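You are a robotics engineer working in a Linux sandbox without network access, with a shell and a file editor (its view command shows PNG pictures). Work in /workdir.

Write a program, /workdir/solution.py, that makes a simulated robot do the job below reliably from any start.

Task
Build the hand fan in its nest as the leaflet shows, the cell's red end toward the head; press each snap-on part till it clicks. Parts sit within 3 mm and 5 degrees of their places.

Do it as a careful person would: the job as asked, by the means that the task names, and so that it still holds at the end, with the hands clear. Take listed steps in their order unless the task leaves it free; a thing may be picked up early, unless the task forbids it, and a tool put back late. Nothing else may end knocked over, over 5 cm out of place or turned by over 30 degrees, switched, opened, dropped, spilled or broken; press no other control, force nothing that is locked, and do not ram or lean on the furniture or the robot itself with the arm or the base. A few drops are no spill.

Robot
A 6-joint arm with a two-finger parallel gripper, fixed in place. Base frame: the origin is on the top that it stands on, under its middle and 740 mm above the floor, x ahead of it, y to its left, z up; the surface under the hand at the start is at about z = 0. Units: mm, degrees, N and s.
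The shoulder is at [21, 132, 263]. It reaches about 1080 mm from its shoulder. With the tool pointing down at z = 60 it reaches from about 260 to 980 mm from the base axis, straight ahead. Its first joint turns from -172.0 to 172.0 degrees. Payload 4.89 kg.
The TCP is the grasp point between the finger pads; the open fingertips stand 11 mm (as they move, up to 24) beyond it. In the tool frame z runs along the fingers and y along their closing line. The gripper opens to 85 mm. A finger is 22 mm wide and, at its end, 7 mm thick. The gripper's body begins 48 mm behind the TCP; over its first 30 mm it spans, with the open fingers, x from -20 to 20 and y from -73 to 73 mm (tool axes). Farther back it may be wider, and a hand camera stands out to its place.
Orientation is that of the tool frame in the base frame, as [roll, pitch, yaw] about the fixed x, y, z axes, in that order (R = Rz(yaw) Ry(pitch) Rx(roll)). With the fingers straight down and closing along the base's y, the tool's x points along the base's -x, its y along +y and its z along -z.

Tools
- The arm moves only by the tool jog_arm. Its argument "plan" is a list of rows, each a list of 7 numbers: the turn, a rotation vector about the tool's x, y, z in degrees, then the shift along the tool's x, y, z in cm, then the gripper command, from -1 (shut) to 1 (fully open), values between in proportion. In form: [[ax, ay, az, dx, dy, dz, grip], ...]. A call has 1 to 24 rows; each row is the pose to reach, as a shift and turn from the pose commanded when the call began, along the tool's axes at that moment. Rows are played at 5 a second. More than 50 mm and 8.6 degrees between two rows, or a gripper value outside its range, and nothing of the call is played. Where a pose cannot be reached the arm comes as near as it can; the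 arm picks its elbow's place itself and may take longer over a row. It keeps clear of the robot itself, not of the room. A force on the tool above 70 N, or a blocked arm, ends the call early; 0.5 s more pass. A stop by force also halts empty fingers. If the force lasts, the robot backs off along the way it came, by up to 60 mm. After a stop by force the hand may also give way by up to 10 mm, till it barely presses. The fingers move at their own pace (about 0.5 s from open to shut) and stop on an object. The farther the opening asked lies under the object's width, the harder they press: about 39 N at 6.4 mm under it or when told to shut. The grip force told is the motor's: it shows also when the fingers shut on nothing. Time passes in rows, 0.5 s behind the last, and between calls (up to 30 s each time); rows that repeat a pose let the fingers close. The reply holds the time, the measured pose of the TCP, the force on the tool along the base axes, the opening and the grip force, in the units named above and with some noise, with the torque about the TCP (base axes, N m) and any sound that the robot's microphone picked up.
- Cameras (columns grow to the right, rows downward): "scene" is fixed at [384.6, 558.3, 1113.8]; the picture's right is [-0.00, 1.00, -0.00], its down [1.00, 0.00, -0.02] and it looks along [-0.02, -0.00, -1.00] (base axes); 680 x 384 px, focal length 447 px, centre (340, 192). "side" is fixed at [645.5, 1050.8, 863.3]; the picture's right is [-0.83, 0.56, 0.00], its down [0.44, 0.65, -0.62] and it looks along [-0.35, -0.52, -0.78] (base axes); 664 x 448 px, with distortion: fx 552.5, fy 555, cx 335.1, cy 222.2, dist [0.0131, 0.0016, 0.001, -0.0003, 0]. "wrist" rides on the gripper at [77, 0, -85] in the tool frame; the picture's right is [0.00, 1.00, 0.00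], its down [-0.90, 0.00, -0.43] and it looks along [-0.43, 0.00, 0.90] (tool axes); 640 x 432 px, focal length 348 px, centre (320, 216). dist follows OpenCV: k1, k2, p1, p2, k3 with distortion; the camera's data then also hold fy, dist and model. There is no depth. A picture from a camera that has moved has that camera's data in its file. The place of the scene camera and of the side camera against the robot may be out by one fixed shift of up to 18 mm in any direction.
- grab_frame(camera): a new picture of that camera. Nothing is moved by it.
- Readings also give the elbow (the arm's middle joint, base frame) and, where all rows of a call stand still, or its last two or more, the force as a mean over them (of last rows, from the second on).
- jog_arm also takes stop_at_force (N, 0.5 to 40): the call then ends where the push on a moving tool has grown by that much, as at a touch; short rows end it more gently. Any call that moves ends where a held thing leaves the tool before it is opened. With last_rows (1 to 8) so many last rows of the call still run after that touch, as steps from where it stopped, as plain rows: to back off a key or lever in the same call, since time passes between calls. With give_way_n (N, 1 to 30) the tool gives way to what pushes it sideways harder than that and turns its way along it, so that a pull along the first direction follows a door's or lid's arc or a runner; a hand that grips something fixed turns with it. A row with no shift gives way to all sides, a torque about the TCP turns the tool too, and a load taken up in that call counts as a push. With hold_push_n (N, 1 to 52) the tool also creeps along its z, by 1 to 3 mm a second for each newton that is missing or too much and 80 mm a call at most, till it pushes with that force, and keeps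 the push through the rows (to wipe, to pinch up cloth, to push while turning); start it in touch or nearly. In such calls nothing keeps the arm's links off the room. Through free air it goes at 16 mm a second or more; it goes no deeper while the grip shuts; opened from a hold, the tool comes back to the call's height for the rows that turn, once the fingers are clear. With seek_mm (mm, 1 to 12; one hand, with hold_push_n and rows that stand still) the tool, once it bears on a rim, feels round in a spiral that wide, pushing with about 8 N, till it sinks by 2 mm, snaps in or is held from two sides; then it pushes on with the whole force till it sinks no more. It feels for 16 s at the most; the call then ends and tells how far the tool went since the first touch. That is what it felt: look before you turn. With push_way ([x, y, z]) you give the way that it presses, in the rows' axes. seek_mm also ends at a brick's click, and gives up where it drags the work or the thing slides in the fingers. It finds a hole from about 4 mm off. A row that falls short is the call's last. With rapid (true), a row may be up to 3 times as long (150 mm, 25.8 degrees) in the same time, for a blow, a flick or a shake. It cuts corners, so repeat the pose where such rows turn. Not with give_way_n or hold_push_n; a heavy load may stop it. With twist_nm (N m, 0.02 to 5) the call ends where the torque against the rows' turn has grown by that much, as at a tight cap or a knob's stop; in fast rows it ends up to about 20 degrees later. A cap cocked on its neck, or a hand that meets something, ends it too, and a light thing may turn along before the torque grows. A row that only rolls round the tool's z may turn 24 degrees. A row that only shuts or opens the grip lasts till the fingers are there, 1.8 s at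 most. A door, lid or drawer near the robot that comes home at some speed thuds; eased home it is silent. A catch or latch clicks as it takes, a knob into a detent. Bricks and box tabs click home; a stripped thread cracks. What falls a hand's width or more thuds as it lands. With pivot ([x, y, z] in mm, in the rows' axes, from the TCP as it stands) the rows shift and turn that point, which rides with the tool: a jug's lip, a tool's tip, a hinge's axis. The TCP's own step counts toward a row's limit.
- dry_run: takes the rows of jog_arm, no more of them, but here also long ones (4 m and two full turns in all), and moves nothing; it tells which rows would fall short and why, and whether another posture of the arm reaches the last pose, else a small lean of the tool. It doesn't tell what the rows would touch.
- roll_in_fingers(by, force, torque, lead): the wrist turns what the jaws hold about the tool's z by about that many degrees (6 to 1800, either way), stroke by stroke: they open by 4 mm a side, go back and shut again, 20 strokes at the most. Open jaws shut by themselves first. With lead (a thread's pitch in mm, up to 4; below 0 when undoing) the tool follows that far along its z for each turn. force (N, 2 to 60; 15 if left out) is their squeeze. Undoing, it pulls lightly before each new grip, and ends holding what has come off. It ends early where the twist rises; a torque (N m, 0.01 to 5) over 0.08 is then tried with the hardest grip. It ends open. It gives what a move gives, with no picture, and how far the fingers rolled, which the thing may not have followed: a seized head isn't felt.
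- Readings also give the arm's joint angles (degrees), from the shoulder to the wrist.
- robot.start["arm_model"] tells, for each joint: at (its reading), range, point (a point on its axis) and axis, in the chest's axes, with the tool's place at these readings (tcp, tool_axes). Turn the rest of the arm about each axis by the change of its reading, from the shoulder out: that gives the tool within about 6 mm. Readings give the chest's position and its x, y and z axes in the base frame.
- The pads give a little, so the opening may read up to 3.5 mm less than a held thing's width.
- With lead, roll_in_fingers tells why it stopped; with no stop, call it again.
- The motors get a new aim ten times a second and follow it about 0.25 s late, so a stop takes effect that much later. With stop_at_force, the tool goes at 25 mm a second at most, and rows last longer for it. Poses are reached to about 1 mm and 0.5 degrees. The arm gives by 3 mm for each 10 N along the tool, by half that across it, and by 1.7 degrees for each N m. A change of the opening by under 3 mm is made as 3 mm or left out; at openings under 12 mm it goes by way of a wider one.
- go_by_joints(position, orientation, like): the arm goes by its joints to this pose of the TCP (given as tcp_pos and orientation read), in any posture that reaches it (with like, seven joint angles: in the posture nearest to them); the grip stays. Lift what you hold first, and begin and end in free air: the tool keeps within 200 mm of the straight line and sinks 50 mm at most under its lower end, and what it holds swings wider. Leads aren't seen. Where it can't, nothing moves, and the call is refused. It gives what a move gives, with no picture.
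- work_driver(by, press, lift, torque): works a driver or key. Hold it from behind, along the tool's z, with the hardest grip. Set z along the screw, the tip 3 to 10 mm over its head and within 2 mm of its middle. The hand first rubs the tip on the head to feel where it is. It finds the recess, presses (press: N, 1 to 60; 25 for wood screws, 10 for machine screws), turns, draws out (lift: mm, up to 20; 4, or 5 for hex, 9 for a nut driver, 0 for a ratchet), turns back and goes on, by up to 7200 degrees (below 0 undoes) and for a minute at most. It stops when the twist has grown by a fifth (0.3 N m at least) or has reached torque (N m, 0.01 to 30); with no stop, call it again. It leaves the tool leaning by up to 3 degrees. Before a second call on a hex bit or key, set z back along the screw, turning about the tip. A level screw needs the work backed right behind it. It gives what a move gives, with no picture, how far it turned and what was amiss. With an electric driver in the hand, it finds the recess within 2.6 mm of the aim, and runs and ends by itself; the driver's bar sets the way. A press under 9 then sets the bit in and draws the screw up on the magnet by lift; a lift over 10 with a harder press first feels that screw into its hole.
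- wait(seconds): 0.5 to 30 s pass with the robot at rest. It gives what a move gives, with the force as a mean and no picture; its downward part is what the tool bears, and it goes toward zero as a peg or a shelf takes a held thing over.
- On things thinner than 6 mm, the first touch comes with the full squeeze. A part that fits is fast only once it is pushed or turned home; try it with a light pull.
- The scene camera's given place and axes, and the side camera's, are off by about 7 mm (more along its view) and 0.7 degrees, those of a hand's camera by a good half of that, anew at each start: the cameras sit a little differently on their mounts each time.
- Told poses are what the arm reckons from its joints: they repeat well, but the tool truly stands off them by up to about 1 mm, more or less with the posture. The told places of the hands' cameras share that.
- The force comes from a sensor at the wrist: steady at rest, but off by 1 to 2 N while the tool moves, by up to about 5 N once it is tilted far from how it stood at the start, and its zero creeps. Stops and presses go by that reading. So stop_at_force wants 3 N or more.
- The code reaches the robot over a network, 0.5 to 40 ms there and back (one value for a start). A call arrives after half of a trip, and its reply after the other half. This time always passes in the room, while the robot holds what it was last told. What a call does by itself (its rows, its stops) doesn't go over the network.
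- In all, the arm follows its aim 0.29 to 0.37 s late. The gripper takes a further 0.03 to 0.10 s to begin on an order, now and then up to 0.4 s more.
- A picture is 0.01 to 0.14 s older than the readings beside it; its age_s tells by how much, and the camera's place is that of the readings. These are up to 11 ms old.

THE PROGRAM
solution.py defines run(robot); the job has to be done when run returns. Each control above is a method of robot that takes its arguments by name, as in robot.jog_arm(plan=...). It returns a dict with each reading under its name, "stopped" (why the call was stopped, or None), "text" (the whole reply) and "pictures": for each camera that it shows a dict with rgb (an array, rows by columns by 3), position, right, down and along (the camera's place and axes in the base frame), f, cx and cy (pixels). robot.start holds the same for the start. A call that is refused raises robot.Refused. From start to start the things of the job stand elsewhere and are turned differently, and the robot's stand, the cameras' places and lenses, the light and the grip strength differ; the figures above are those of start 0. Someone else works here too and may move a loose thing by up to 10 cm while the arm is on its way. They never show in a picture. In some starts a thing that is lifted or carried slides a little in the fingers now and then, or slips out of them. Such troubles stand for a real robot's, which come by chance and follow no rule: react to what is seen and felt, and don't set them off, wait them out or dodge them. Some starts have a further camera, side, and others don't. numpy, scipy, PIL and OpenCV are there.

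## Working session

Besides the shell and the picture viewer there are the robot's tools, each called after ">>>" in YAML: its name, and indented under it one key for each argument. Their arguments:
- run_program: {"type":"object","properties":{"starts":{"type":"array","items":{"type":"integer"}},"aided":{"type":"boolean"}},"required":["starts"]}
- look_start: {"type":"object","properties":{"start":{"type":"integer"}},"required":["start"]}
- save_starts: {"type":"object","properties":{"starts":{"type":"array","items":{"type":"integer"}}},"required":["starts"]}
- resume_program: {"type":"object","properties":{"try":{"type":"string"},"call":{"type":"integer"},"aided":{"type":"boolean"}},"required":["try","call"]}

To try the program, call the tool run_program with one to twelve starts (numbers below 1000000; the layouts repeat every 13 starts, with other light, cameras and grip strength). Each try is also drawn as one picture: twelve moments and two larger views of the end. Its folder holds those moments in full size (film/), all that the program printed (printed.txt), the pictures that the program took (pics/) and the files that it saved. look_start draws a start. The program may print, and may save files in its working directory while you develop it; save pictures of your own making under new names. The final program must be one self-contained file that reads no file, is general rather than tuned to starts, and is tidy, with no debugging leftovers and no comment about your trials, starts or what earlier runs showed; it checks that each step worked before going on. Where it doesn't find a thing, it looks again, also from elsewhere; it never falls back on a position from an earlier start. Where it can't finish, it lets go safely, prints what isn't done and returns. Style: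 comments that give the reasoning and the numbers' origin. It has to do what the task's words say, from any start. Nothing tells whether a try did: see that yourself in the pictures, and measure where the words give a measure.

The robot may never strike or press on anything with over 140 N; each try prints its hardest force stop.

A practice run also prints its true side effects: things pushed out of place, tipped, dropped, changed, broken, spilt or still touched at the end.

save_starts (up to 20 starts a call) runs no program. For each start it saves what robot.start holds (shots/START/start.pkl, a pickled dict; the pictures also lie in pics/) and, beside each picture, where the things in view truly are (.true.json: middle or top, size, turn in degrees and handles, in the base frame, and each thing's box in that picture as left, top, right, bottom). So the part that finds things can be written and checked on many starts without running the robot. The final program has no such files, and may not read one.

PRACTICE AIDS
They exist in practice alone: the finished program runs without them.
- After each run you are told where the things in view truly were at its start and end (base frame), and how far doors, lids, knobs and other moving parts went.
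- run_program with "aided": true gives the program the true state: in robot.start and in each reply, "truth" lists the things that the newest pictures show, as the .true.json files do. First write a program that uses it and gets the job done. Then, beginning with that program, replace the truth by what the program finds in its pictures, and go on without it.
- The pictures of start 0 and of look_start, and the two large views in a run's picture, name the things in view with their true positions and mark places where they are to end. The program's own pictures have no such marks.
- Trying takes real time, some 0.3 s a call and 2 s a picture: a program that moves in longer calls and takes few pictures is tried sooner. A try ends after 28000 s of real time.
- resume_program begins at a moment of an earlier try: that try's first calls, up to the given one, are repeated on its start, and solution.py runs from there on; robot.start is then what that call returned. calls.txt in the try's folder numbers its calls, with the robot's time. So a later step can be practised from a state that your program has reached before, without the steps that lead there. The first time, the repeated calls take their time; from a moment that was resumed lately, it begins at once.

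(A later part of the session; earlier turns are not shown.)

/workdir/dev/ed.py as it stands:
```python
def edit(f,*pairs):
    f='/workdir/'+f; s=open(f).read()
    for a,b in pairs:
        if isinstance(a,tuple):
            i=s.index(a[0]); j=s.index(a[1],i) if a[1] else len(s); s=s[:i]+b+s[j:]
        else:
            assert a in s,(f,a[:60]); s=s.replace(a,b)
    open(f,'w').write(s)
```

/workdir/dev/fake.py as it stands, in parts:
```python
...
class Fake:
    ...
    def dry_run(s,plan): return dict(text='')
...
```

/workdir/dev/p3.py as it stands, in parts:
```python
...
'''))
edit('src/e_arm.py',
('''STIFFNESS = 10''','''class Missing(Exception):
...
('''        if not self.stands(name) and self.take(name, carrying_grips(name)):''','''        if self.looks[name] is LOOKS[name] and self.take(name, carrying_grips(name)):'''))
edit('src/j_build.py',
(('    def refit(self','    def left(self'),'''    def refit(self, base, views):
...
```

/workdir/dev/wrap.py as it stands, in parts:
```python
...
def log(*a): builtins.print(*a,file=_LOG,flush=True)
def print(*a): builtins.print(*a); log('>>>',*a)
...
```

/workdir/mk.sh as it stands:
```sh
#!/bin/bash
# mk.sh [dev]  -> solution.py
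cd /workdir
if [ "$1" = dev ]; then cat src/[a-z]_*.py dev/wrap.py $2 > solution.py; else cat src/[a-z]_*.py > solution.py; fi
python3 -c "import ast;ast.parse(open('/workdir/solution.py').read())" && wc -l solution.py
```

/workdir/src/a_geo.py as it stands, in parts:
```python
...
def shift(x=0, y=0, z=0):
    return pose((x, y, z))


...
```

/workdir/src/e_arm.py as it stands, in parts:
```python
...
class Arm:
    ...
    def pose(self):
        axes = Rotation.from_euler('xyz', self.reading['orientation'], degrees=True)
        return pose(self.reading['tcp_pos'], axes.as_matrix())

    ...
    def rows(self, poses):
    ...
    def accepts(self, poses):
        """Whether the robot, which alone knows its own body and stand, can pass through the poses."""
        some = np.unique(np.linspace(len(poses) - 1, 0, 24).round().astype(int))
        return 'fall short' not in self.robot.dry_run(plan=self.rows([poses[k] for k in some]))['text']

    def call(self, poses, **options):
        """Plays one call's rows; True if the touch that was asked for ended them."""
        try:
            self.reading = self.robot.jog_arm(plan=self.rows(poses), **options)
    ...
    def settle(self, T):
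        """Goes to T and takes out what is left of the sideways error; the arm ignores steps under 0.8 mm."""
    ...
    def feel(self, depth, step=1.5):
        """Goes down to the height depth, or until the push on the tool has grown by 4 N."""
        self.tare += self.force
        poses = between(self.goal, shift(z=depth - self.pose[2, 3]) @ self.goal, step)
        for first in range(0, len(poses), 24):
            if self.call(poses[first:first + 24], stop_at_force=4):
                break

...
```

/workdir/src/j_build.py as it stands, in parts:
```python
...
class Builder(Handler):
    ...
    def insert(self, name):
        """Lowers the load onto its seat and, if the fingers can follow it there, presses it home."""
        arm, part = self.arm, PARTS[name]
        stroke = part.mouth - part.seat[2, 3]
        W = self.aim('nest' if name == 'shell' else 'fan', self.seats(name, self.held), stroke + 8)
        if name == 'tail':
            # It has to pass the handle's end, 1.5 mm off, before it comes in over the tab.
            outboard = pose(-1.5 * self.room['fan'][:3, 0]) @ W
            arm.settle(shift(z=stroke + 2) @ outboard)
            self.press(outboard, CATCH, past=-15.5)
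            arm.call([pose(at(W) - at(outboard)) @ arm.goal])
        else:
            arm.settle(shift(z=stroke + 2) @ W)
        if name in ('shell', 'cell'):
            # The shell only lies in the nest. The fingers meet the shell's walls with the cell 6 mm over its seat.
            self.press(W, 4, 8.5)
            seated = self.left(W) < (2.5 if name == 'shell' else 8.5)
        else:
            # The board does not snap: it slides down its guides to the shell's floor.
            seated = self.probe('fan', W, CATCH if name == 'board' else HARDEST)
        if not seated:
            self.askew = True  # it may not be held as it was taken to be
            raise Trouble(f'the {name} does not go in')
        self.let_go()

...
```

>>> run_program:
  starts: [302,303,304,305,306,307]

```text
start 302: the program ran to its end; ended at 969 s after 689 calls; force stops 0; side effects: none; picture: runs/076_start302/film.png
truly, at the start (base frame, mm): rear shell middle [249.0, -405.0, 26.0], turned -40.0 degrees; circuit board middle [172.0, -837.0, 3.0], turned -90.0 degrees; fan motor middle [323.0, -218.0, 12.0], turned 59.0 degrees; small rotor middle [274.0, -110.0, 8.0], turned 131.0 degrees; battery cell middle [171.0, -677.0, 15.0], turned -104.0 degrees; handle cover middle [331.0, -647.0, 10.0], turned 74.0 degrees; speed knob middle [434.0, -714.0, 5.0], turned -39.0 degrees; tail loop middle [190.0, -144.0, 12.0], turned -155.0 degrees; front guard middle [372.0, -800.0, 6.0], turned 98.0 degrees; hub cap middle [272.0, -831.0, 5.0], turned -145.0 degrees; cell holder middle [177.0, -655.0, 7.0], turned -104.0 degrees; shell rest middle [301.0, -330.0, 8.0], turned -90.0 degrees
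truly, at the end (base frame, mm): rear shell middle [332.0, -500.0, 33.0], turned -90.0 degrees; circuit board middle [323.0, -500.0, 35.0], turned -90.0 degrees; fan motor middle [380.0, -500.0, 29.0], turned -122.0 degrees; small rotor middle [380.0, -499.0, 41.0], turned -32.0 degrees; battery cell middle [283.0, -500.0, 33.0], turned -90.0 degrees; handle cover middle [289.0, -500.0, 45.0], turned -90.0 degrees; speed knob middle [309.0, -500.0, 54.0], turned 141.0 degrees; tail loop middle [233.0, -500.0, 35.0], turned -91.0 degrees; front guard middle [380.0, -500.0, 57.0], turned -82.0 degrees; hub cap middle [380.0, -500.0, 60.0], turned -28.0 degrees; shell rest middle [301.0, -330.0, 8.0], turned -90.0 degrees; cell holder middle [177.0, -655.0, 7.0], turned -104.0 degrees; hand fan leaflet middle [560.0, -440.0, 133.0], turned -84.0 degrees
tail: the tail has slid in the fingers
cap: stopped in row 19: the held thing left the tool; the commanded pose is now the measured one
The fan is built.

start 303: the program ran to its end; ended at 1004 s after 783 calls; force stops 0; side effects: none; picture: runs/076_start303/film.png
truly, at the start (base frame, mm): rear shell middle [178.0, 393.0, 24.0], turned 85.0 degrees; circuit board middle [230.0, 768.0, 3.0], turned 88.0 degrees; fan motor middle [420.0, 623.0, 12.0], turned -30.0 degrees; small rotor middle [167.0, 267.0, 8.0], turned 84.0 degrees; battery cell middle [344.0, 734.0, 15.0], turned 97.0 degrees; handle cover middle [131.0, 698.0, 10.0], turned 98.0 degrees; speed knob middle [396.0, 843.0, 5.0], turned -32.0 degrees; tail loop middle [398.0, 308.0, 12.0], turned -49.0 degrees; front guard middle [147.0, 858.0, 7.0], turned 176.0 degrees; hub cap middle [479.0, 600.0, 5.0], turned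 44.0 degrees; shell rest middle [245.0, 396.0, 8.0], turned 96.0 degrees
truly, at the end (base frame, mm): rear shell middle [216.0, 550.0, 33.0], turned 90.0 degrees; circuit board middle [225.0, 550.0, 35.0], turned 90.0 degrees; fan motor middle [169.0, 550.0, 29.0], turned -31.0 degrees; small rotor middle [168.0, 550.0, 41.0], turned 76.0 degrees; battery cell middle [266.0, 550.0, 33.0], turned 91.0 degrees; handle cover middle [259.0, 550.0, 45.0], turned 90.0 degrees; speed knob middle [239.0, 550.0, 54.0], turned -6.0 degrees; tail loop middle [315.0, 550.0, 36.0], turned 90.0 degrees; front guard middle [169.0, 550.0, 57.0], turned 175.0 degrees; hub cap middle [169.0, 550.0, 60.0], turned 44.0 degrees; shell rest middle [245.0, 396.0, 8.0], turned 96.0 degrees; cell holder middle [347.0, 712.0, 7.0], turned 97.0 degrees; hand fan leaflet middle [-54.0, 547.0, 133.0], turned 89.0 degrees
knob: stopped in row 8: the held thing left the tool; the commanded pose is now the measured one
The fan is built.

start 304: the program ran to its end; ended at 1805 s after 1201 calls; force stops 0; side effects: none; picture: runs/076_start304/film.png
truly, at the start (base frame, mm): rear shell middle [112.0, 382.0, 24.0], turned 89.0 degrees; circuit board middle [143.0, 862.0, 3.0], turned 144.0 degrees; fan motor middle [361.0, 528.0, 12.0], turned -139.0 degrees; small rotor middle [386.0, 437.0, 8.0], turned 120.0 degrees; battery cell middle [286.0, 759.0, 15.0], turned 97.0 degrees; handle cover middle [237.0, 915.0, 10.0], turned 9.0 degrees; speed knob middle [203.0, 706.0, 5.0], turned -162.0 degrees; tail loop middle [238.0, 182.0, 12.0], turned -83.0 degrees; front guard middle [97.0, 707.0, 7.0], turned -23.0 degrees; hub cap middle [416.0, 703.0, 5.0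], turned 179.0 degrees; shell rest middle [201.0, 351.0, 8.0], turned 93.0 degrees
truly, at the end (base frame, mm): rear shell middle [167.0, 550.0, 33.0], turned 90.0 degrees; circuit board middle [176.0, 550.0, 35.0], turned 90.0 degrees; fan motor middle [120.0, 550.0, 29.0], turned -139.0 degrees; small rotor middle [119.0, 551.0, 41.0], turned 61.0 degrees; battery cell middle [217.0, 550.0, 33.0], turned 90.0 degrees; handle cover middle [211.0, 550.0, 45.0], turned 90.0 degrees; speed knob middle [191.0, 550.0, 54.0], turned -162.0 degrees; tail loop middle [267.0, 550.0, 36.0], turned 90.0 degrees; front guard middle [120.0, 550.0, 57.0], turned -23.0 degrees; hub cap middle [120.0, 550.0, 60.0], turned -30.0 degrees; shell rest middle [201.0, 351.0, 8.0], turned 93.0 degrees; hand fan leaflet middle [-98.0, 471.0, 133.0], turned 92.0 degrees; cell holder middle [289.0, 737.0, 7.0], turned 98.0 degrees
shell: the shell has slid in the fingers
shell: the shell does not go in
tail: stopped in row 9: the held thing left the tool; the commanded pose is now the measured one
tail: the tail does not go in
cap: the cap has slid in the fingers
cap: the cap has slid in the fingers
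The fan is built.

start 305: the program ran to its end; ended at 1021 s after 733 calls; force stops 0; side effects: none; picture: runs/076_start305/film.png
truly, at the start (base frame, mm): rear shell middle [379.0, 543.0, 22.0], turned -60.0 degrees; circuit board middle [418.0, 398.0, 3.0], turned 79.0 degrees; fan motor middle [113.0, 437.0, 12.0], turned -13.0 degrees; small rotor middle [437.0, 321.0, 8.0], turned 3.0 degrees; battery cell middle [389.0, 730.0, 15.0], turned 55.0 degrees; handle cover middle [154.0, 691.0, 10.0], turned 67.0 degrees; speed knob middle [235.0, 682.0, 5.0], turned -47.0 degrees; tail loop middle [315.0, 144.0, 12.0], turned -17.0 degrees; front guard middle [211.0, 826.0, 6.0], turned -21.0 degrees; hub cap middle [514.0, 880.0, 5.0], turned -56.0 degrees; shell rest middle [249.0, 380.0, 8.0], turned 90.0 degrees; hand fan leaflet middle [-32.0, 546.0, 133.0], turned 88.0 degrees; cell holder middle [376.0, 711.0, 7.0], turned 55.0 degrees
truly, at the end (base frame, mm): rear shell middle [217.0, 550.0, 33.0], turned 90.0 degrees; circuit board middle [226.0, 550.0, 35.0], turned 90.0 degrees; fan motor middle [170.0, 550.0, 29.0], turned -12.0 degrees; small rotor middle [169.0, 549.0, 41.0], turned 148.0 degrees; battery cell middle [267.0, 550.0, 33.0], turned 90.0 degrees; handle cover middle [261.0, 550.0, 45.0], turned 90.0 degrees; speed knob middle [241.0, 550.0, 54.0], turned -72.0 degrees; tail loop middle [317.0, 550.0, 35.0], turned 90.0 degrees; front guard middle [170.0, 550.0, 57.0], turned -21.0 degrees; hub cap middle [170.0, 550.0, 60.0], turned -56.0 degrees; shell rest middle [249.0, 380.0, 8.0], turned 90.0 degrees; hand fan leaflet middle [-32.0, 546.0, 133.0], turned 88.0 degrees; cell holder middle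 [377.0, 711.0, 7.0], turned 56.0 degrees
rotor: stopped in row 22: the held thing left the tool; the commanded pose is now the measured one
board: the board is no longer where it was seen
board: stopped in row 5: the held thing left the tool; the commanded pose is now the measured one
The fan is built.

start 306: the program ran to its end; ended at 885 s after 651 calls; force stops 0; side effects: none; picture: runs/076_start306/film.png
truly, at the start (base frame, mm): rear shell middle [333.0, 343.0, 20.0], turned -95.0 degrees; circuit board middle [67.0, 780.0, 3.0], turned -6.0 degrees; fan motor middle [292.0, 452.0, 12.0], turned -39.0 degrees; small rotor middle [220.0, 119.0, 8.0], turned -60.0 degrees; battery cell middle [223.0, 790.0, 15.0], turned 93.0 degrees; handle cover middle [351.0, 826.0, 10.0], turned -95.0 degrees; speed knob middle [405.0, 773.0, 5.0], turned 122.0 degrees; tail loop middle [128.0, 267.0, 12.0], turned -25.0 degrees; front guard middle [67.0, 689.0, 7.0], turned 68.0 degrees; hub cap middle [279.0, 596.0, 5.0], turned -54.0 degrees; hand fan leaflet middle [-134.0, 481.0, 133.0], turned 87.0 degrees; shell rest middle [149.0, 380.0, 8.0], turned 90.0 degrees; cell holder middle [224.0, 767.0, 7.0], turned 93.0 degrees
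truly, at the end (base frame, mm): rear shell middle [117.0, 550.0, 33.0], turned 90.0 degrees; circuit board middle [126.0, 550.0, 35.0], turned 90.0 degrees; fan motor middle [70.0, 550.0, 29.0], turned -39.0 degrees; small rotor middle [71.0, 550.0, 41.0], turned -68.0 degrees; battery cell middle [167.0, 550.0, 33.0], turned 89.0 degrees; handle cover middle [161.0, 550.0, 45.0], turned 90.0 degrees; speed knob middle [141.0, 550.0, 54.0], turned 121.0 degrees; tail loop middle [217.0, 550.0, 36.0], turned 90.0 degrees; front guard middle [70.0, 550.0, 57.0], turned 67.0 degrees; hub cap middle [70.0, 550.0, 60.0], turned -54.0 degrees; shell rest middle [149.0, 380.0, 8.0], turned 90.0 degrees; hand fan leaflet middle [-134.0, 481.0, 133.0], turned 87.0 degrees; cell holder middle [225.0, 767.0, 7.0], turned 93.0 degrees
cover: the cover is no longer where it was seen
The fan is built.

start 307: the program ran to its end; ended at 1242 s after 1069 calls; force stops 0; side effects: none; picture: runs/076_start307/film.png
truly, at the start (base frame, mm): rear shell middle [172.0, -620.0, 23.0], turned 163.0 degrees; circuit board middle [426.0, -524.0, 3.0], turned 165.0 degrees; fan motor middle [292.0, -893.0, 12.0], turned -67.0 degrees; small rotor middle [452.0, -609.0, 8.0], turned -73.0 degrees; battery cell middle [344.0, -248.0, 15.0], turned 60.0 degrees; handle cover middle [488.0, -227.0, 10.0], turned -165.0 degrees; speed knob middle [227.0, -319.0, 5.0], turned -8.0 degrees; tail loop middle [236.0, -809.0, 12.0], turned 121.0 degrees; front guard middle [395.0, -84.0, 6.0], turned 171.0 degrees; hub cap middle [168.0, -314.0, 5.0], turned 129.0 degrees; hand fan leaflet middle [10.0, -591.0, 133.0], turned 89.0 degrees; shell rest middle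 [249.0, -620.0, 8.0], turned 90.0 degrees; cell holder middle [333.0, -267.0, 7.0], turned 60.0 degrees
truly, at the end (base frame, mm): rear shell middle [218.0, -450.0, 33.0], turned 90.0 degrees; circuit board middle [227.0, -450.0, 35.0], turned 90.0 degrees; fan motor middle [170.0, -450.0, 29.0], turned -68.0 degrees; small rotor middle [171.0, -449.0, 41.0], turned -68.0 degrees; battery cell middle [267.0, -450.0, 34.0], turned 90.0 degrees; handle cover middle [261.0, -450.0, 45.0], turned 90.0 degrees; speed knob middle [241.0, -450.0, 54.0], turned -8.0 degrees; tail loop middle [317.0, -450.0, 35.0], turned 90.0 degrees; front guard middle [170.0, -450.0, 57.0], turned 171.0 degrees; hub cap middle [170.0, -450.0, 60.0], turned 128.0 degrees; shell rest middle [249.0, -620.0, 8.0], turned 90.0 degrees; cell holder middle [333.0, -268.0, 7.0], turned 60.0 degrees; hand fan leaflet middle [10.0, -591.0, 133.0], turned 89.0 degrees
tail: the tail does not go in
tail: the tail does not go in
The fan is built.
```

```bash
cd /workdir; python3 - <<'E'
import re,glob,collections
import numpy as np
st=collections.defaultdict(list)
for f in sorted(glob.glob('/workdir/runs/0[4-7]*/log.txt')):
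    part=None;seq=[]
    for l in open(f):
        if l.startswith('== '): part=l.split()[1]; seq=[]
        if l.startswith('  take') or l.startswith('  push_home'): seq=[]; ph=l.startswith('  push_home')
        if l.startswith('  press') and not ph:
            P=re.findall(r"(-?[\d.]+)\((-?[\d.]+),(-?[\d.]+)\)",l)
            if not P: continue
            if part=='tail' and float(P[0][1])<-0.9 and not seq and len(P)==1: seq.append(None); continue
            seq.append(P)
            z,x,y=map(float,P[-1])
            if z<3.5 and part not in('shell','cell'):
                st[part].append((len([s for s in seq if s]),x,y,f.split('/')[3])); seq=[]
        if 'does not go in' in l: st[part].append((99,np.nan,np.nan,f.split('/')[3]))
for p,v in st.items():
    a=np.array([r[:3] for r in v]); print(p,len(a),'tries',sorted(collections.Counter(a[:,0].astype(int).tolist()).items()),'xy mean',np.nanmean(a[:,1:],0).round(2),'sd',np.nanstd(a[:,1:],0).round(2))
print([r for r in st['tail'] if r[0]>1])
E
```

```text
board 116 tries [(1, 115), (2, 1)] xy mean [ 0.11 -0.12] sd [0.28 0.27]
motor 54 tries [(1, 54)] xy mean [ 0.26 -0.05] sd [0.23 0.21]
rotor 52 tries [(1, 49), (2, 2), (3, 1)] xy mean [-0.18  0.01] sd [0.25 0.21]
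cover 51 tries [(1, 46), (3, 4), (6, 1)] xy mean [ 0.09 -0.06] sd [0.27 0.2 ]
knob 47 tries [(1, 45), (2, 2)] xy mean [ 0.34 -0.01] sd [0.35 0.3 ]
tail 51 tries [(1, 15), (2, 16), (3, 1), (4, 4), (5, 1), (6, 5), (9, 1), (10, 6), (14, 2)] xy mean [ 0.24 -0.25] sd [0.58 0.36]
guard 52 tries [(1, 52)] xy mean [ 0.06 -0.01] sd [0.27 0.19]
cap 47 tries [(1, 47)] xy mean [ 0.46 -0.06] sd [0.34 0.18]
[(3, -1.3, -0.2, '041_start26'), (6, 0.6, -0.2, '041_start27'), (2, 0.8, -0.8, '041_start29'), (6, -0.1, -0.5, '041_start32'), (2, 0.7, -0.6, '042_start16'), (4, 0.2, 0.0, '042_start17'), (2, 0.9, -0.4, '042_start29'), (14, 1.3, -0.3, '044_start107'), (14, 1.1, -0.6, '050_start121'), (2, 0.3, -0.2, '050_start122'), (2, 0.3, -0.5, '050_start123'), (10, 0.9, 0.3, '050_start124'), (6, 0.3, -0.5, '051_start127'), (4, -0.0, 0.3, '051_start128'), (2, 0.8, -0.5, '051_start129'), (2, -0.4, -0.6, '051_start130'), (2, 0.1, -0.2, '056_start132'), (10, 0.8, -0.2, '056_start133'), (2, 0.2, -0.4, '056_start134'), (2, 0.1, 0.6, '056_start139'), (5, -0.2, -1.0, '056_start145'), (6, -0.0, 0.1, '059_start140'), (4, 0.2, 0.5, '059_start141'), (4, 0.2, -0.2, '059_start142'), (9, 0.1, -0.4, '059_start144'), (2, 0.1, -0.2, '060_start136'), (2, 0.3, -0.2, '060_start137'), (2, 0.6, 0.1, '060_start138'), (2, 0.8, -0.8, '060_start157'), (2, 0.6, -0.7, '074_start137'), (10, 0.5, -0.9, '074_start140'), (2, 0.4, -0.4, '074_start214'), (10, 1.6, 0.4, '074_start217'), (10, 1.4, 0.1, '074_start217'), (6, -0.2, -0.7, '074_start90003'), (10, 1.1, 0.0, '075_start214')]
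```

```bash
cd /workdir; python3 - <<'E'
import re,glob,collections
import numpy as np
ok=[];bad=[]
for f in sorted(glob.glob('/workdir/runs/0[4-7]*/log.txt')):
    part=None;first=False
    for l in open(f):
        if l.startswith('== '): part=l.split()[1]
        if part!='tail': continue
        if l.startswith('  take'): first=True; ph=False; seq=[]
        if l.startswith('  push_home'): ph=True
        if l.startswith('  press') and not ph:
            P=[tuple(map(float,p)) for p in re.findall(r"(-?[\d.]+)\((-?[\d.]+),(-?[\d.]+)\)",l)]
            if first: first=False; seq.append('o%.1f'%P[-1][0]); continue
            if not P: continue
            if P[-1][0]>3.5: bad.append(P[-1]); seq.append('x(%.1f,%.1f)@%.0f'%(P[-1][1],P[-1][2],P[-1][0]))
            else: ok.append(P[0]); seq.append('OK(%.1f,%.1f)@%.0f'%(P[0][1],P[0][2],P[0][0])); print(f.split('/')[3][:12],' '.join(seq)[:210])
ok=np.array(ok);bad=np.array(bad);print(ok.mean(0),ok.std(0),bad.mean(0),bad.std(0))
E
```

```text
041_start26 o15.3 x(-0.1,-0.0)@14 x(0.9,0.3)@14 OK(-0.0,0.3)@15
041_start27 o14.2 x(-0.4,-0.5)@14 x(0.7,0.4)@13 x(-0.7,-0.4)@14 x(-0.1,0.9)@14 x(-0.2,-1.1)@14 OK(0.7,0.6)@3
041_start29 o15.3 x(-0.3,-0.4)@14 OK(0.4,-0.2)@2
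041_start30 o15.0 OK(0.1,0.0)@2
041_start32 o14.0 x(-0.6,0.1)@14 x(0.7,-0.1)@15 x(-1.6,0.4)@14 x(-0.4,0.1)@14 x(-0.2,-0.7)@14 OK(0.1,0.2)@2
042_start14 o15.0 OK(-0.0,-0.4)@2
042_start16 o13.8 x(0.1,0.1)@14 OK(0.9,0.1)@3
042_start17 o14.2 x(-0.8,-0.3)@13 x(0.2,0.1)@14 x(-1.5,-0.8)@14 OK(0.2,0.8)@2
042_start29 o14.5 x(-0.5,-0.3)@13 OK(0.6,-0.1)@2
042_start31 o14.4 OK(0.2,0.2)@2
042_start33 o14.4 OK(0.1,-0.2)@2
044_start107 o14.2 x(-0.5,-0.8)@13 x(0.6,-0.6)@13 x(-1.0,-0.5)@13 x(0.2,0.1)@14 x(-0.2,-0.7)@14 x(0.0,0.2)@14 x(-0.8,-0.9)@13 x(-0.7,0.7)@13 x(0.3,-0.5)@13 x(0.9,-0.4)@14 x(-0.9,-0.3)@13 x(-0.5,1.1)@13 x(0.2,-1.5)@13 OK(0.8
050_start120 o15.4 OK(0.3,0.3)@1
050_start121 o15.0 x(-0.4,-0.6)@14 x(0.2,-0.2)@14 x(-1.0,-0.1)@14 x(-0.5,0.5)@13 x(-0.5,-1.2)@14 x(-0.3,-0.1)@14 x(-1.1,-0.4)@14 x(-0.9,0.2)@14 x(0.1,-0.9)@14 x(0.5,0.4)@13 x(-1.7,-0.2)@13 x(-0.3,0.7)@14 x(-0.1,-1.8)@14 OK(
050_start122 o13.6 x(-0.7,-0.3)@13 OK(1.0,0.1)@2
050_start123 o14.7 x(-0.4,-0.7)@13 OK(0.7,0.2)@12
050_start124 o13.7 x(-0.3,-0.3)@13 x(0.4,0.2)@13 x(-0.9,-0.2)@14 x(-0.2,0.1)@14 x(-0.1,-0.8)@14 x(-0.2,-0.5)@14 x(-0.7,-0.8)@13 x(-0.7,0.3)@14 x(-0.1,-0.6)@14 OK(1.2,0.1)@12
050_start125 o14.0 OK(0.3,0.0)@13
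051_start127 o14.0 x(-0.2,-0.3)@13 x(-0.1,-0.7)@13 x(-0.8,-0.1)@13 x(-0.1,0.1)@13 x(-0.3,-0.5)@13 OK(1.0,0.2)@12
051_start128 o15.1 x(-0.2,-0.2)@14 x(0.4,0.7)@15 x(-0.5,-0.4)@14 OK(-0.3,1.2)@2
051_start129 o15.4 x(-0.3,-0.2)@13 OK(0.4,-0.4)@2
051_start130 o14.1 OK(-0.0,0.2)@2
056_start132 o14.8 x(-0.3,-0.3)@13 OK(0.9,-0.1)@2
056_start133 o13.8 x(-0.3,-0.4)@14 x(0.5,-0.2)@14 x(-1.3,-0.2)@13 x(-0.1,0.9)@14 x(-0.2,-0.6)@14 x(0.4,0.1)@14 x(-0.7,-0.8)@14 x(-0.5,0.4)@13 x(0.4,-0.1)@13 OK(1.1,-0.7)@3
056_start134 o14.0 x(-0.5,-0.2)@14 OK(0.5,-0.2)@2
056_start139 o14.0 OK(-0.0,0.4)@2
056_start145 o14.8 x(-0.3,-0.3)@14 x(-0.2,0.0)@14 x(-0.9,-0.1)@14 x(0.1,-0.2)@14 OK(0.4,-0.9)@3
056_start152 o14.0 OK(-0.3,0.1)@2
059_start135 o15.4 OK(-0.6,-0.1)@2
059_start140 o15.4 x(-0.5,-0.5)@13 x(0.5,-0.0)@13 x(-0.8,-0.3)@13 x(-0.3,0.2)@13 x(0.1,-0.5)@13 OK(0.4,-0.2)@2
059_start141 o14.0 x(0.0,0.3)@14 x(0.7,0.2)@15 x(-0.9,0.1)@14 OK(-0.1,0.2)@2
059_start142 o13.9 x(-0.5,-0.4)@14 x(0.3,-0.2)@15 x(-0.4,-0.2)@14 OK(-0.0,0.5)@2
059_start143 o14.5 OK(-0.6,-0.2)@2
059_start144 o15.3 x(-0.4,-0.4)@15 x(0.7,-0.1)@15 x(-0.5,0.1)@15 x(0.0,0.5)@15 x(0.1,-0.7)@15 x(0.3,0.2)@15 x(-0.7,-0.8)@14 x(-0.9,0.3)@15 OK(0.8,-0.6)@2
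060_start136 o14.3 x(-0.4,-0.2)@13 OK(0.7,-0.3)@2
060_start137 o15.2 x(-0.3,-0.1)@14 OK(0.6,0.2)@2
060_start138 o13.8 x(-0.3,-0.4)@14 OK(0.8,0.6)@2
060_start146 o13.7 OK(0.0,-0.1)@2
060_start154 o15.2 OK(0.1,-0.2)@2
060_start157 o14.6 x(-0.2,-0.4)@14 OK(0.5,-0.6)@2
074_start137 o15.2 x(-0.3,-0.6)@14 OK(0.6,-0.5)@2
074_start140 o16.3 x(-0.2,0.1)@16 x(0.6,-0.3)@4 x(-1.2,-0.7)@4 x(-0.5,-0.3)@4 x(-0.4,-0.8)@4 x(0.3,-0.7)@4 x(-1.1,-0.8)@4 x(-0.8,-0.5)@4 OK(0.1,0.3)@6
074_start214 o14.0 x(-0.2,-0.1)@14 OK(0.4,-0.3)@2
074_start217 o14.5 x(0.2,0.5)@13 x(0.2,0.4)@13 x(-0.7,0.5)@13 x(0.0,1.0)@13 x(-0.2,-0.2)@13 x(0.3,0.3)@13 x(-1.0,-0.4)@13 x(-0.9,0.4)@13 x(0.4,-0.4)@13 OK(1.2,-0.2)@2
074_start217 o15.4 OK(0.0,-0.1)@2
074_start217 o14.0 x(-0.0,0.1)@13 x(0.2,0.4)@13 x(-0.3,0.0)@13 x(-0.1,0.7)@13 x(-0.0,-0.8)@13 x(0.1,1.0)@13 x(-0.1,-0.4)@13 x(-0.1,1.0)@13 x(0.7,-1.1)@13 OK(1.3,0.0)@2
074_start900 o15.2 x(-0.3,-0.2)@14 x(0.1,-0.2)@14 x(-0.9,-0.6)@14 x(-0.4,0.3)@14 OK(-0.2,-0.9)@2
075_start214 o14.9 x(-0.6,-0.6)@13 x(0.1,0.0)@14 x(-0.8,-0.1)@14 x(-0.4,0.3)@13 x(-0.3,-0.8)@14 x(-0.1,-0.1)@13 x(-0.7,-1.6)@13 x(-0.7,-0.1)@14 x(0.0,-0.9)@13 OK(0.7,0.0)@2
075_start217 o14.7 OK(0.3,0.2)@2
075_start300 o13.9 OK(-0.2,0.2)@2
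075_start301 o14.2 OK(-0.4,-0.3)@2
[3.62156863 0.37647059 0.01176471] [3.69839996 0.48973311 0.41095158] [13.18041958 -0.26293706 -0.18741259] [2.0987595  0.50267513 0.51791231]
```

```bash
cd /workdir; python3 - <<'E'
exec(open('dev/ed.py').read())
edit('src/j_build.py',
(("            # It has to pass the handle's end","        else:\n            arm.settle(shift(z=stroke + 2) @ W)"),
"""            # It passes the handle's end 1.5 mm off, to a height between the tops of the end wall (15 mm up) and of the
            # tab (13.4). Its slot takes the tab only while it lies against the wall, so it is aimed 0.7 mm into that.
            inward = self.room['fan'][:3, 0]
            arm.settle(shift(z=stroke + 2) @ pose(-1.5 * inward) @ W)
            arm.feel(W[2, 3] + 14.2)
            arm.call([pose(2.2 * inward) @ arm.goal])
            W = pose(0.7 * inward) @ W
"""))
E
awk 'length>120' src/*.py; cat dev/res.py dev/x10.py dev/cur.json; sed -n '/def insert/,/self.let_go/p' src/j_build.py
```

```text
# ---- resume harness
def resumed(robot,state,start):
    s=pickle.load(open(state,'rb')); s0=pickle.load(open(f'/workdir/shots/{start}/start.pkl','rb'))
    r=_Robot(robot); now=dict(robot.start)
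    r.start={**s0,**{k:v for k,v in now.items() if k not in('pictures','arm_model')}}
    b=Builder(r); b.mount=s['mount']; b.loose=list(s['loose'])
    shapes={**{k:l.shape for k,l in LOOKS.items()},'nest':NEST,'leaflet':LEAFLET,'stand':STAND}
    fan=SHELL
    for n,p in PARTS.items():
        if n!='shell' and n not in b.loose: fan=fan.plus(BOARD_TOP if n=='board' else LOOKS[n].shape,p.seat)
    shapes['fan']=fan
    b.room.things={k:(shapes[k],T) for k,T in s['things'].items()}
    b.stations=s['stations']; b.earlier=b.watch_nest()
    return b
def old_views(b,pattern):
    import glob
    for f in glob.glob(pattern):
        r=pickle.load(open(f,'rb')); v=View(r['pictures']['wrist'],r['mount'],at(r['tcp']),r['finger_gap'])
        n=min(b.stations,key=lambda s:sum(apart(s[1],v.hand)))[0]; b.earlier[n]=v
def refuse(b,n):
    take=b.take; c=[n]
    def t(name,grips): return False if c[0]>0 else take(name,grips)
    sh=b.shove
    def s(name): c[0]-=1; sh(name)
    b.take,b.shove=t,s
import json
CUR=json.load(open('/workdir/dev/cur.json'))
def run(robot):
    try:
        n=int(CUR['run'].split('start')[1])%13
        b=resumed(robot,f"/workdir/runs/{CUR['run']}/state_{CUR['part']}.pk",n)
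        if CUR.get('high'):
            ts=b.take_suited
            b.take_suited=lambda name,grips: ts(name,[g for g in grips if len(grips)>4 or slope(-(b.looks['board'].lying@g.tool)[:3,2])>50] if not b.stands(name) else grips)
        exec(CUR.get('pre',''))
        adv=b.advance; cnt=[0]
        def a(name):
            cnt[0]+=1
            if cnt[0]>CUR.get('rounds',9): raise Missing('too many rounds')
            return adv(name)
        b.advance=a
        b.install(CUR['part'])
    except Exception: log(traceback.format_exc()); print('CRASH',traceback.format_exc()[-200:])
{"run":"050_start122","part":"cover","pre":"refuse(b,1)"}
    def insert(self, name):
        """Lowers the load onto its seat and, if the fingers can follow it there, presses it home."""
        arm, part = self.arm, PARTS[name]
        stroke = part.mouth - part.seat[2, 3]
        W = self.aim('nest' if name == 'shell' else 'fan', self.seats(name, self.held), stroke + 8)
        if name == 'tail':
            # It passes the handle's end 1.5 mm off, to a height between the tops of the end wall (15 mm up) and of the
            # tab (13.4). Its slot takes the tab only while it lies against the wall, so it is aimed 0.7 mm into that.
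            inward = self.room['fan'][:3, 0]
            arm.settle(shift(z=stroke + 2) @ pose(-1.5 * inward) @ W)
            arm.feel(W[2, 3] + 14.2)
            arm.call([pose(2.2 * inward) @ arm.goal])
            W = pose(0.7 * inward) @ W
        else:
            arm.settle(shift(z=stroke + 2) @ W)
        if name in ('shell', 'cell'):
            # The shell only lies in the nest. The fingers meet the shell's walls with the cell 6 mm over its seat.
            self.press(W, 4, 8.5)
            seated = self.left(W) < (2.5 if name == 'shell' else 8.5)
        else:
            # The board does not snap: it slides down its guides to the shell's floor.
            seated = self.probe('fan', W, CATCH if name == 'board' else HARDEST)
        if not seated:
            self.askew = True  # it may not be held as it was taken to be
            raise Trouble(f'the {name} does not go in')
        self.let_go()
```

```bash
cd /workdir; ./mk.sh dev; cat > dev/tl.sh <<'E'
#!/bin/bash
for f in /workdir/runs/$1_*/log.txt; do echo $f; sed -n "/^== ${2:-tail}/,/^== [a-z]* call/p" $f | grep "press\|>>>\|STOP" | cut -c1-170; done
E
chmod +x dev/tl.sh
```

```text
2053 solution.py
```

>>> run_program:
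  starts: [308,309,310,311,312,320]

```text
start 308: the program ran to its end; ended at 1102 s after 738 calls; force stops 0; side effects: none; picture: runs/077_start308/film.png
truly, at the start (base frame, mm): rear shell middle [623.0, -168.0, 27.0], turned 42.0 degrees; circuit board middle [485.0, -134.0, 3.0], turned -119.0 degrees; fan motor middle [875.0, -168.0, 12.0], turned -1.0 degrees; small rotor middle [965.0, -358.0, 8.0], turned -58.0 degrees; battery cell middle [292.0, -287.0, 15.0], turned 177.0 degrees; handle cover middle [312.0, -201.0, 10.0], turned -78.0 degrees; speed knob middle [399.0, -339.0, 5.0], turned -147.0 degrees; tail loop middle [800.0, -207.0, 12.0], turned 56.0 degrees; front guard middle [390.0, -414.0, 7.0], turned 175.0 degrees; hub cap middle [392.0, 13.0, 5.0], turned 21.0 degrees; cell holder middle [314.0, -288.0, 7.0], turned 177.0 degrees; hand fan leaflet middle [489.0, -577.0, 133.0], turned 178.0 degrees; shell rest middle [661.0, -249.0, 8.0], turned -173.0 degrees
truly, at the end (base frame, mm): rear shell middle [500.0, -332.0, 33.0], turned -180.0 degrees; circuit board middle [499.0, -324.0, 35.0], turned -180.0 degrees; fan motor middle [500.0, -380.0, 29.0], turned 89.0 degrees; small rotor middle [501.0, -381.0, 41.0], turned -122.0 degrees; battery cell middle [500.0, -283.0, 33.0], turned -180.0 degrees; handle cover middle [500.0, -289.0, 45.0], turned -180.0 degrees; speed knob middle [500.0, -309.0, 54.0], turned 132.0 degrees; tail loop middle [500.0, -233.0, 36.0], turned -180.0 degrees; front guard middle [500.0, -380.0, 57.0], turned -96.0 degrees; hub cap middle [500.0, -380.0, 60.0], turned 111.0 degrees; cell holder middle [315.0, -288.0, 7.0], turned 177.0 degrees; shell rest middle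 [661.0, -249.0, 8.0], turned -173.0 degrees; hand fan leaflet middle [489.0, -577.0, 133.0], turned 178.0 degrees
rotor: the rotor is no longer where it was seen
rotor: the fingers did not get hold of the rotor
cover: the cover has slid in the fingers
knob: the knob has slid in the fingers
The fan is built.

start 309: the program ran to its end; ended at 1283 s after 848 calls; force stops 0; side effects: none; picture: runs/077_start309/film.png
truly, at the start (base frame, mm): rear shell middle [429.0, -58.0, 28.0], turned -26.0 degrees; circuit board middle [776.0, -136.0, 3.0], turned 116.0 degrees; fan motor middle [336.0, -273.0, 12.0], turned 51.0 degrees; small rotor middle [215.0, 66.0, 8.0], turned 111.0 degrees; battery cell middle [718.0, -108.0, 15.0], turned -6.0 degrees; handle cover middle [686.0, 54.0, 10.0], turned 123.0 degrees; speed knob middle [703.0, -12.0, 5.0], turned 36.0 degrees; tail loop middle [296.0, -131.0, 12.0], turned -95.0 degrees; front guard middle [674.0, -292.0, 6.0], turned -83.0 degrees; hub cap middle [866.0, -123.0, 5.0], turned -49.0 degrees; shell rest middle [380.0, -49.0, 8.0], turned 0.0 degrees; cell holder middle [695.0, -105.0, 7.0], turned -6.0 degrees
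truly, at the end (base frame, mm): rear shell middle [550.0, -18.0, 33.0], turned 0.0 degrees; circuit board middle [550.0, -26.0, 35.0], turned 0.0 degrees; fan motor middle [550.0, 30.0, 29.0], turned 101.0 degrees; small rotor middle [549.0, 31.0, 41.0], turned 58.0 degrees; battery cell middle [550.0, -67.0, 33.0], turned 0.0 degrees; handle cover middle [550.0, -61.0, 45.0], turned 0.0 degrees; speed knob middle [550.0, -41.0, 54.0], turned -69.0 degrees; tail loop middle [550.0, -117.0, 35.0], turned -1.0 degrees; front guard middle [550.0, 30.0, 57.0], turned -174.0 degrees; hub cap middle [550.0, 30.0, 60.0], turned -153.0 degrees; shell rest middle [380.0, -49.0, 8.0], turned 0.0 degrees; cell holder middle [695.0, -106.0, 7.0], turned -6.0 degrees; hand fan leaflet middle [530.0, 235.0, 133.0], turned 1.0 degrees
motor: stopped in row 9: the held thing left the tool; the commanded pose is now the measured one
motor: stopped in row 4: the held thing left the tool; the commanded pose is now the measured one
rotor: stopped in row 11: the held thing left the tool; the commanded pose is now the measured one
rotor: stopped in row 10: the held thing left the tool; the commanded pose is now the measured one
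tail: the tail has slid in the fingers
cap: the cap is no longer where it was seen
The fan is built.

start 310: the program ran to its end; ended at 1005 s after 743 calls; force stops 0; side effects: none; picture: runs/077_start310/film.png
truly, at the start (base frame, mm): rear shell middle [586.0, -128.0, 22.0], turned -10.0 degrees; circuit board middle [84.0, -228.0, 3.0], turned -89.0 degrees; fan motor middle [797.0, -166.0, 12.0], turned 121.0 degrees; small rotor middle [797.0, -242.0, 8.0], turned 7.0 degrees; battery cell middle [325.0, -191.0, 15.0], turned 172.0 degrees; handle cover middle [245.0, -220.0, 10.0], turned 1.0 degrees; speed knob middle [412.0, -390.0, 5.0], turned 144.0 degrees; tail loop middle [752.0, -110.0, 12.0], turned 149.0 degrees; front guard middle [301.0, -361.0, 7.0], turned -124.0 degrees; hub cap middle [173.0, -328.0, 5.0], turned 143.0 degrees; cell holder middle [347.0, -194.0, 7.0], turned 172.0 degrees; shell rest middle [669.0, -300.0, 8.0], turned -180.0 degrees
truly, at the end (base frame, mm): rear shell middle [499.0, -332.0, 33.0], turned -180.0 degrees; circuit board middle [499.0, -323.0, 35.0], turned -180.0 degrees; fan motor middle [499.0, -379.0, 29.0], turned -147.0 degrees; small rotor middle [498.0, -379.0, 41.0], turned 94.0 degrees; battery cell middle [499.0, -282.0, 34.0], turned 179.0 degrees; handle cover middle [499.0, -289.0, 45.0], turned -180.0 degrees; speed knob middle [499.0, -309.0, 54.0], turned -127.0 degrees; tail loop middle [498.0, -232.0, 36.0], turned -180.0 degrees; front guard middle [499.0, -379.0, 57.0], turned -34.0 degrees; hub cap middle [499.0, -379.0, 60.0], turned -123.0 degrees; shell rest middle [669.0, -300.0, 8.0], turned -180.0 degrees; cell holder middle [347.0, -193.0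, 7.0], turned 171.0 degrees; hand fan leaflet middle [565.0, -561.0, 133.0], turned -175.0 degrees
shell: the shell is no longer where it was seen
tail: the tail has slid in the fingers
The fan is built.

start 311: the program ran to its end; ended at 830 s after 629 calls; force stops 0; side effects: none; picture: runs/077_start311/film.png
truly, at the start (base frame, mm): rear shell middle [378.0, -368.0, 18.0], turned -74.0 degrees; circuit board middle [753.0, -229.0, 3.0], turned 160.0 degrees; fan motor middle [405.0, 45.0, 12.0], turned 123.0 degrees; small rotor middle [254.0, 110.0, 8.0], turned 128.0 degrees; battery cell middle [657.0, -353.0, 15.0], turned -32.0 degrees; handle cover middle [573.0, -470.0, 10.0], turned -18.0 degrees; speed knob middle [878.0, -424.0, 5.0], turned -33.0 degrees; tail loop middle [207.0, -65.0, 12.0], turned -151.0 degrees; front guard middle [787.0, -517.0, 6.0], turned -164.0 degrees; hub cap middle [497.0, -528.0, 5.0], turned -147.0 degrees; shell rest middle [446.0, -91.0, 8.0], turned -45.0 degrees; hand fan leaflet middle [796.0, -23.0, 133.0], turned -47.0 degrees; cell holder middle [638.0, -341.0, 7.0], turned -32.0 degrees
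truly, at the end (base frame, mm): rear shell middle [588.0, -189.0, 33.0], turned -45.0 degrees; circuit board middle [583.0, -196.0, 35.0], turned -45.0 degrees; fan motor middle [622.0, -156.0, 29.0], turned -12.0 degrees; small rotor middle [622.0, -155.0, 41.0], turned 14.0 degrees; battery cell middle [554.0, -224.0, 34.0], turned -45.0 degrees; handle cover middle [558.0, -220.0, 45.0], turned -45.0 degrees; speed knob middle [572.0, -206.0, 54.0], turned -168.0 degrees; tail loop middle [518.0, -259.0, 35.0], turned -45.0 degrees; front guard middle [622.0, -156.0, 57.0], turned 61.0 degrees; hub cap middle [622.0, -156.0, 60.0], turned 77.0 degrees; cell holder middle [638.0, -340.0, 7.0], turned -32.0 degrees; shell rest middle [446.0, -91.0, 8.0], turned -45.0 degrees; hand fan leaflet middle [796.0, -23.0, 133.0], turned -47.0 degrees
The fan is built.

start 312: the program ran to its end; ended at 831 s after 611 calls; force stops 0; side effects: none; picture: runs/077_start312/film.png
truly, at the start (base frame, mm): rear shell middle [216.0, 358.0, 24.0], turned -29.0 degrees; circuit board middle [422.0, 613.0, 3.0], turned 177.0 degrees; fan motor middle [414.0, 485.0, 12.0], turned 98.0 degrees; small rotor middle [394.0, 196.0, 8.0], turned 158.0 degrees; battery cell middle [303.0, 720.0, 15.0], turned 99.0 degrees; handle cover middle [197.0, 677.0, 10.0], turned 91.0 degrees; speed knob middle [216.0, 937.0, 5.0], turned 101.0 degrees; tail loop middle [325.0, 50.0, 12.0], turned 68.0 degrees; front guard middle [75.0, 749.0, 7.0], turned 120.0 degrees; hub cap middle [202.0, 764.0, 5.0], turned 63.0 degrees
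truly, at the end (base frame, mm): rear shell middle [216.0, 500.0, 33.0], turned 90.0 degrees; circuit board middle [225.0, 500.0, 35.0], turned 90.0 degrees; fan motor middle [168.0, 500.0, 29.0], turned 152.0 degrees; small rotor middle [168.0, 500.0, 41.0], turned 118.0 degrees; battery cell middle [265.0, 500.0, 34.0], turned 90.0 degrees; handle cover middle [259.0, 500.0, 45.0], turned 90.0 degrees; speed knob middle [239.0, 500.0, 54.0], turned 101.0 degrees; tail loop middle [315.0, 501.0, 36.0], turned 90.0 degrees; front guard middle [168.0, 500.0, 57.0], turned 120.0 degrees; hub cap middle [168.0, 500.0, 60.0], turned 63.0 degrees; shell rest middle [248.0, 330.0, 8.0], turned 90.0 degrees; hand fan leaflet middle [-30.0, 456.0, 133.0], turned 82.0 degrees; cell holder middle [305.0, 697.0, 7.0], turned 99.0 degrees
motor: the motor is no longer where it was seen
The fan is built.

start 320: the program ran to its end; ended at 707 s after 577 calls; force stops 0; side effects: none; picture: runs/077_start320/film.png
truly, at the start (base frame, mm): rear shell middle [171.0, -619.0, 23.0], turned 163.0 degrees; circuit board middle [425.0, -523.0, 3.0], turned 165.0 degrees; fan motor middle [291.0, -893.0, 12.0], turned -67.0 degrees; small rotor middle [451.0, -609.0, 8.0], turned -73.0 degrees; battery cell middle [343.0, -248.0, 15.0], turned 60.0 degrees; handle cover middle [487.0, -227.0, 10.0], turned -165.0 degrees; speed knob middle [225.0, -319.0, 5.0], turned -8.0 degrees; tail loop middle [235.0, -809.0, 12.0], turned 121.0 degrees; front guard middle [394.0, -83.0, 6.0], turned 171.0 degrees; hub cap middle [167.0, -314.0, 5.0], turned 129.0 degrees; cell holder middle [332.0, -267.0, 7.0], turned 60.0 degrees
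truly, at the end (base frame, mm): rear shell middle [217.0, -450.0, 33.0], turned 90.0 degrees; circuit board middle [226.0, -449.0, 35.0], turned 90.0 degrees; fan motor middle [169.0, -450.0, 29.0], turned -67.0 degrees; small rotor middle [170.0, -449.0, 41.0], turned -68.0 degrees; battery cell middle [266.0, -449.0, 33.0], turned 90.0 degrees; handle cover middle [260.0, -449.0, 45.0], turned 90.0 degrees; speed knob middle [240.0, -450.0, 54.0], turned -8.0 degrees; tail loop middle [316.0, -449.0, 35.0], turned 90.0 degrees; front guard middle [169.0, -450.0, 57.0], turned 171.0 degrees; hub cap middle [169.0, -450.0, 60.0], turned 128.0 degrees; shell rest middle [248.0, -620.0, 8.0], turned 90.0 degrees; cell holder middle [332.0, -268.0, 7.0], turned 60.0 degrees; hand fan leaflet middle [9.0, -591.0, 133.0], turned 89.0 degrees
The fan is built.
```

```bash
cd /workdir; dev/tl.sh 077
```

```text
/workdir/runs/077_start308/log.txt
  press 12.9(0.9,-0.1) 12.8(0.8,-0.0)F8,-2,-2 12.8(0.8,-0.0)F11,-3,-2 6.5(-0.1,-0.4) 5.2(0.4,0.2) .. 1.8(0.7,-0.2)F13,-2,-0 1.6(0.6,-0.1)F18,-3,-1 0.8(0.4,0.2)F18,-3,-2 C
/workdir/runs/077_start309/log.txt
>>> tail: the tail has slid in the fingers
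  press 2.3(0.9,0.5) 2.0(0.4,-0.5)F6,0,1 1.9(0.3,-0.6)F9,-0,1 1.9(0.2,-0.7)F12,0,2 1.8(0.1,-0.6)F16,-0,1 .. 1.7(-0.4,-0.5)F27,1,4 1.6(-0.5,-0.4)F31,1,2 0.8(0.1,-0.2)F32,1
/workdir/runs/077_start310/log.txt
>>> tail: the tail has slid in the fingers
  press 13.4(0.2,0.1) 13.4(0.9,0.1)F6,-1,0 13.4(0.9,0.2)F8,-1,-1 13.4(0.9,0.3)F14,-2,-2 13.3(0.9,0.3)F16,-1,0  gap 34.3
  press 14.6(1.7,0.4) 14.5(1.5,0.1)F6,1,2 14.4(1.5,0.2)F8,-1,-1 14.4(1.5,0.3)F14,-2,-2 14.4(1.5,0.2)F16,-1,0  gap 34.3
  press 13.5(0.3,-0.2) 13.4(0.1,0.4)F6,2,0 13.4(0.2,0.5)F9,-1,-1 13.3(0.2,0.5)F14,-1,0 13.3(0.2,0.5)F16,-2,-0  gap 34.3
  press 2.4(1.4,1.2) 1.2(1.1,0.2)F4,0,-0 1.2(1.3,0.3)F6,-0,-2 1.0(1.4,0.1)F12,-1,-0 1.0(1.3,0.6)F14,1,-3 1.4(1.3,1.0)F17,-1,-1 1.3(1.2,1.0)F22,-3,-2 -0.0(1.1,0.6)F21,-0,-
/workdir/runs/077_start311/log.txt
  press 2.2(1.0,0.4) 2.1(1.0,-0.4)F5,1,2 2.0(1.0,-0.5)F9,1,2 2.0(1.0,-0.4)F12,1,1 1.9(0.9,-0.4)F14,1,1 1.8(0.9,-0.6)F19,0,3 1.7(0.9,-0.6)F22,0,3 0.8(0.4,-0.5)F25,-1,3 CLI
/workdir/runs/077_start312/log.txt
  press 2.5(0.6,-0.5) 2.0(0.5,0.0)F4,-0,-1 1.9(0.5,-0.3)F8,1,1 1.8(0.3,-0.4)F10,1,-0 1.7(0.4,-0.4)F14,0,0 1.6(0.1,-0.6)F17,2,1 1.6(0.1,-0.6)F19,0,2 0.7(0.3,-0.5)F23,1,3 C
/workdir/runs/077_start320/log.txt
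  press 13.3(1.0,0.8)F3,-1,-0 13.3(0.9,0.8)F6,-0,-1 13.3(1.0,0.6)F11,0,-0 13.3(1.0,0.8)F13,0,-3 13.2(0.9,0.7)F18,0,-2  gap 34.4
  press 1.9(1.4,-0.2) 1.7(1.4,0.6)F3,1,-1 1.5(1.3,0.5)F8,1,0 1.4(1.2,0.6)F11,1,-3 1.4(1.2,0.5)F13,1,-1 .. 1.1(1.5,0.5)F33,1,-4 1.0(1.5,0.5)F36,-1,-5 -0.2(1.5,0.1)F36,-1,-
```

```bash
cd /workdir; python3 - <<'E'
exec(open('dev/ed.py').read())
edit('src/e_arm.py',
("""        return 'fall short' not in self.robot.dry_run(plan=self.rows([poses[k] for k in some]))['text']
""","""        try:
            return 'fall short' not in self.robot.dry_run(plan=self.rows([poses[k] for k in some]))['text']
        except self.robot.Refused:
            return False
"""))
E
./mk.sh; awk 'length>120' solution.py; grep -n "open(\|pickle\|truth\|import os\|imwrite" solution.py; python3 -m pyflakes solution.py 2>&1 | head; rm -rf old/src14; cp -r src old/src14; cp solution.py old/solution_final.py; md5sum solution.py
```

```text
1942 solution.py
python3.13: No module named pyflakes
773035c0b4e0bae8ad65c8fda3749085  solution.py
```

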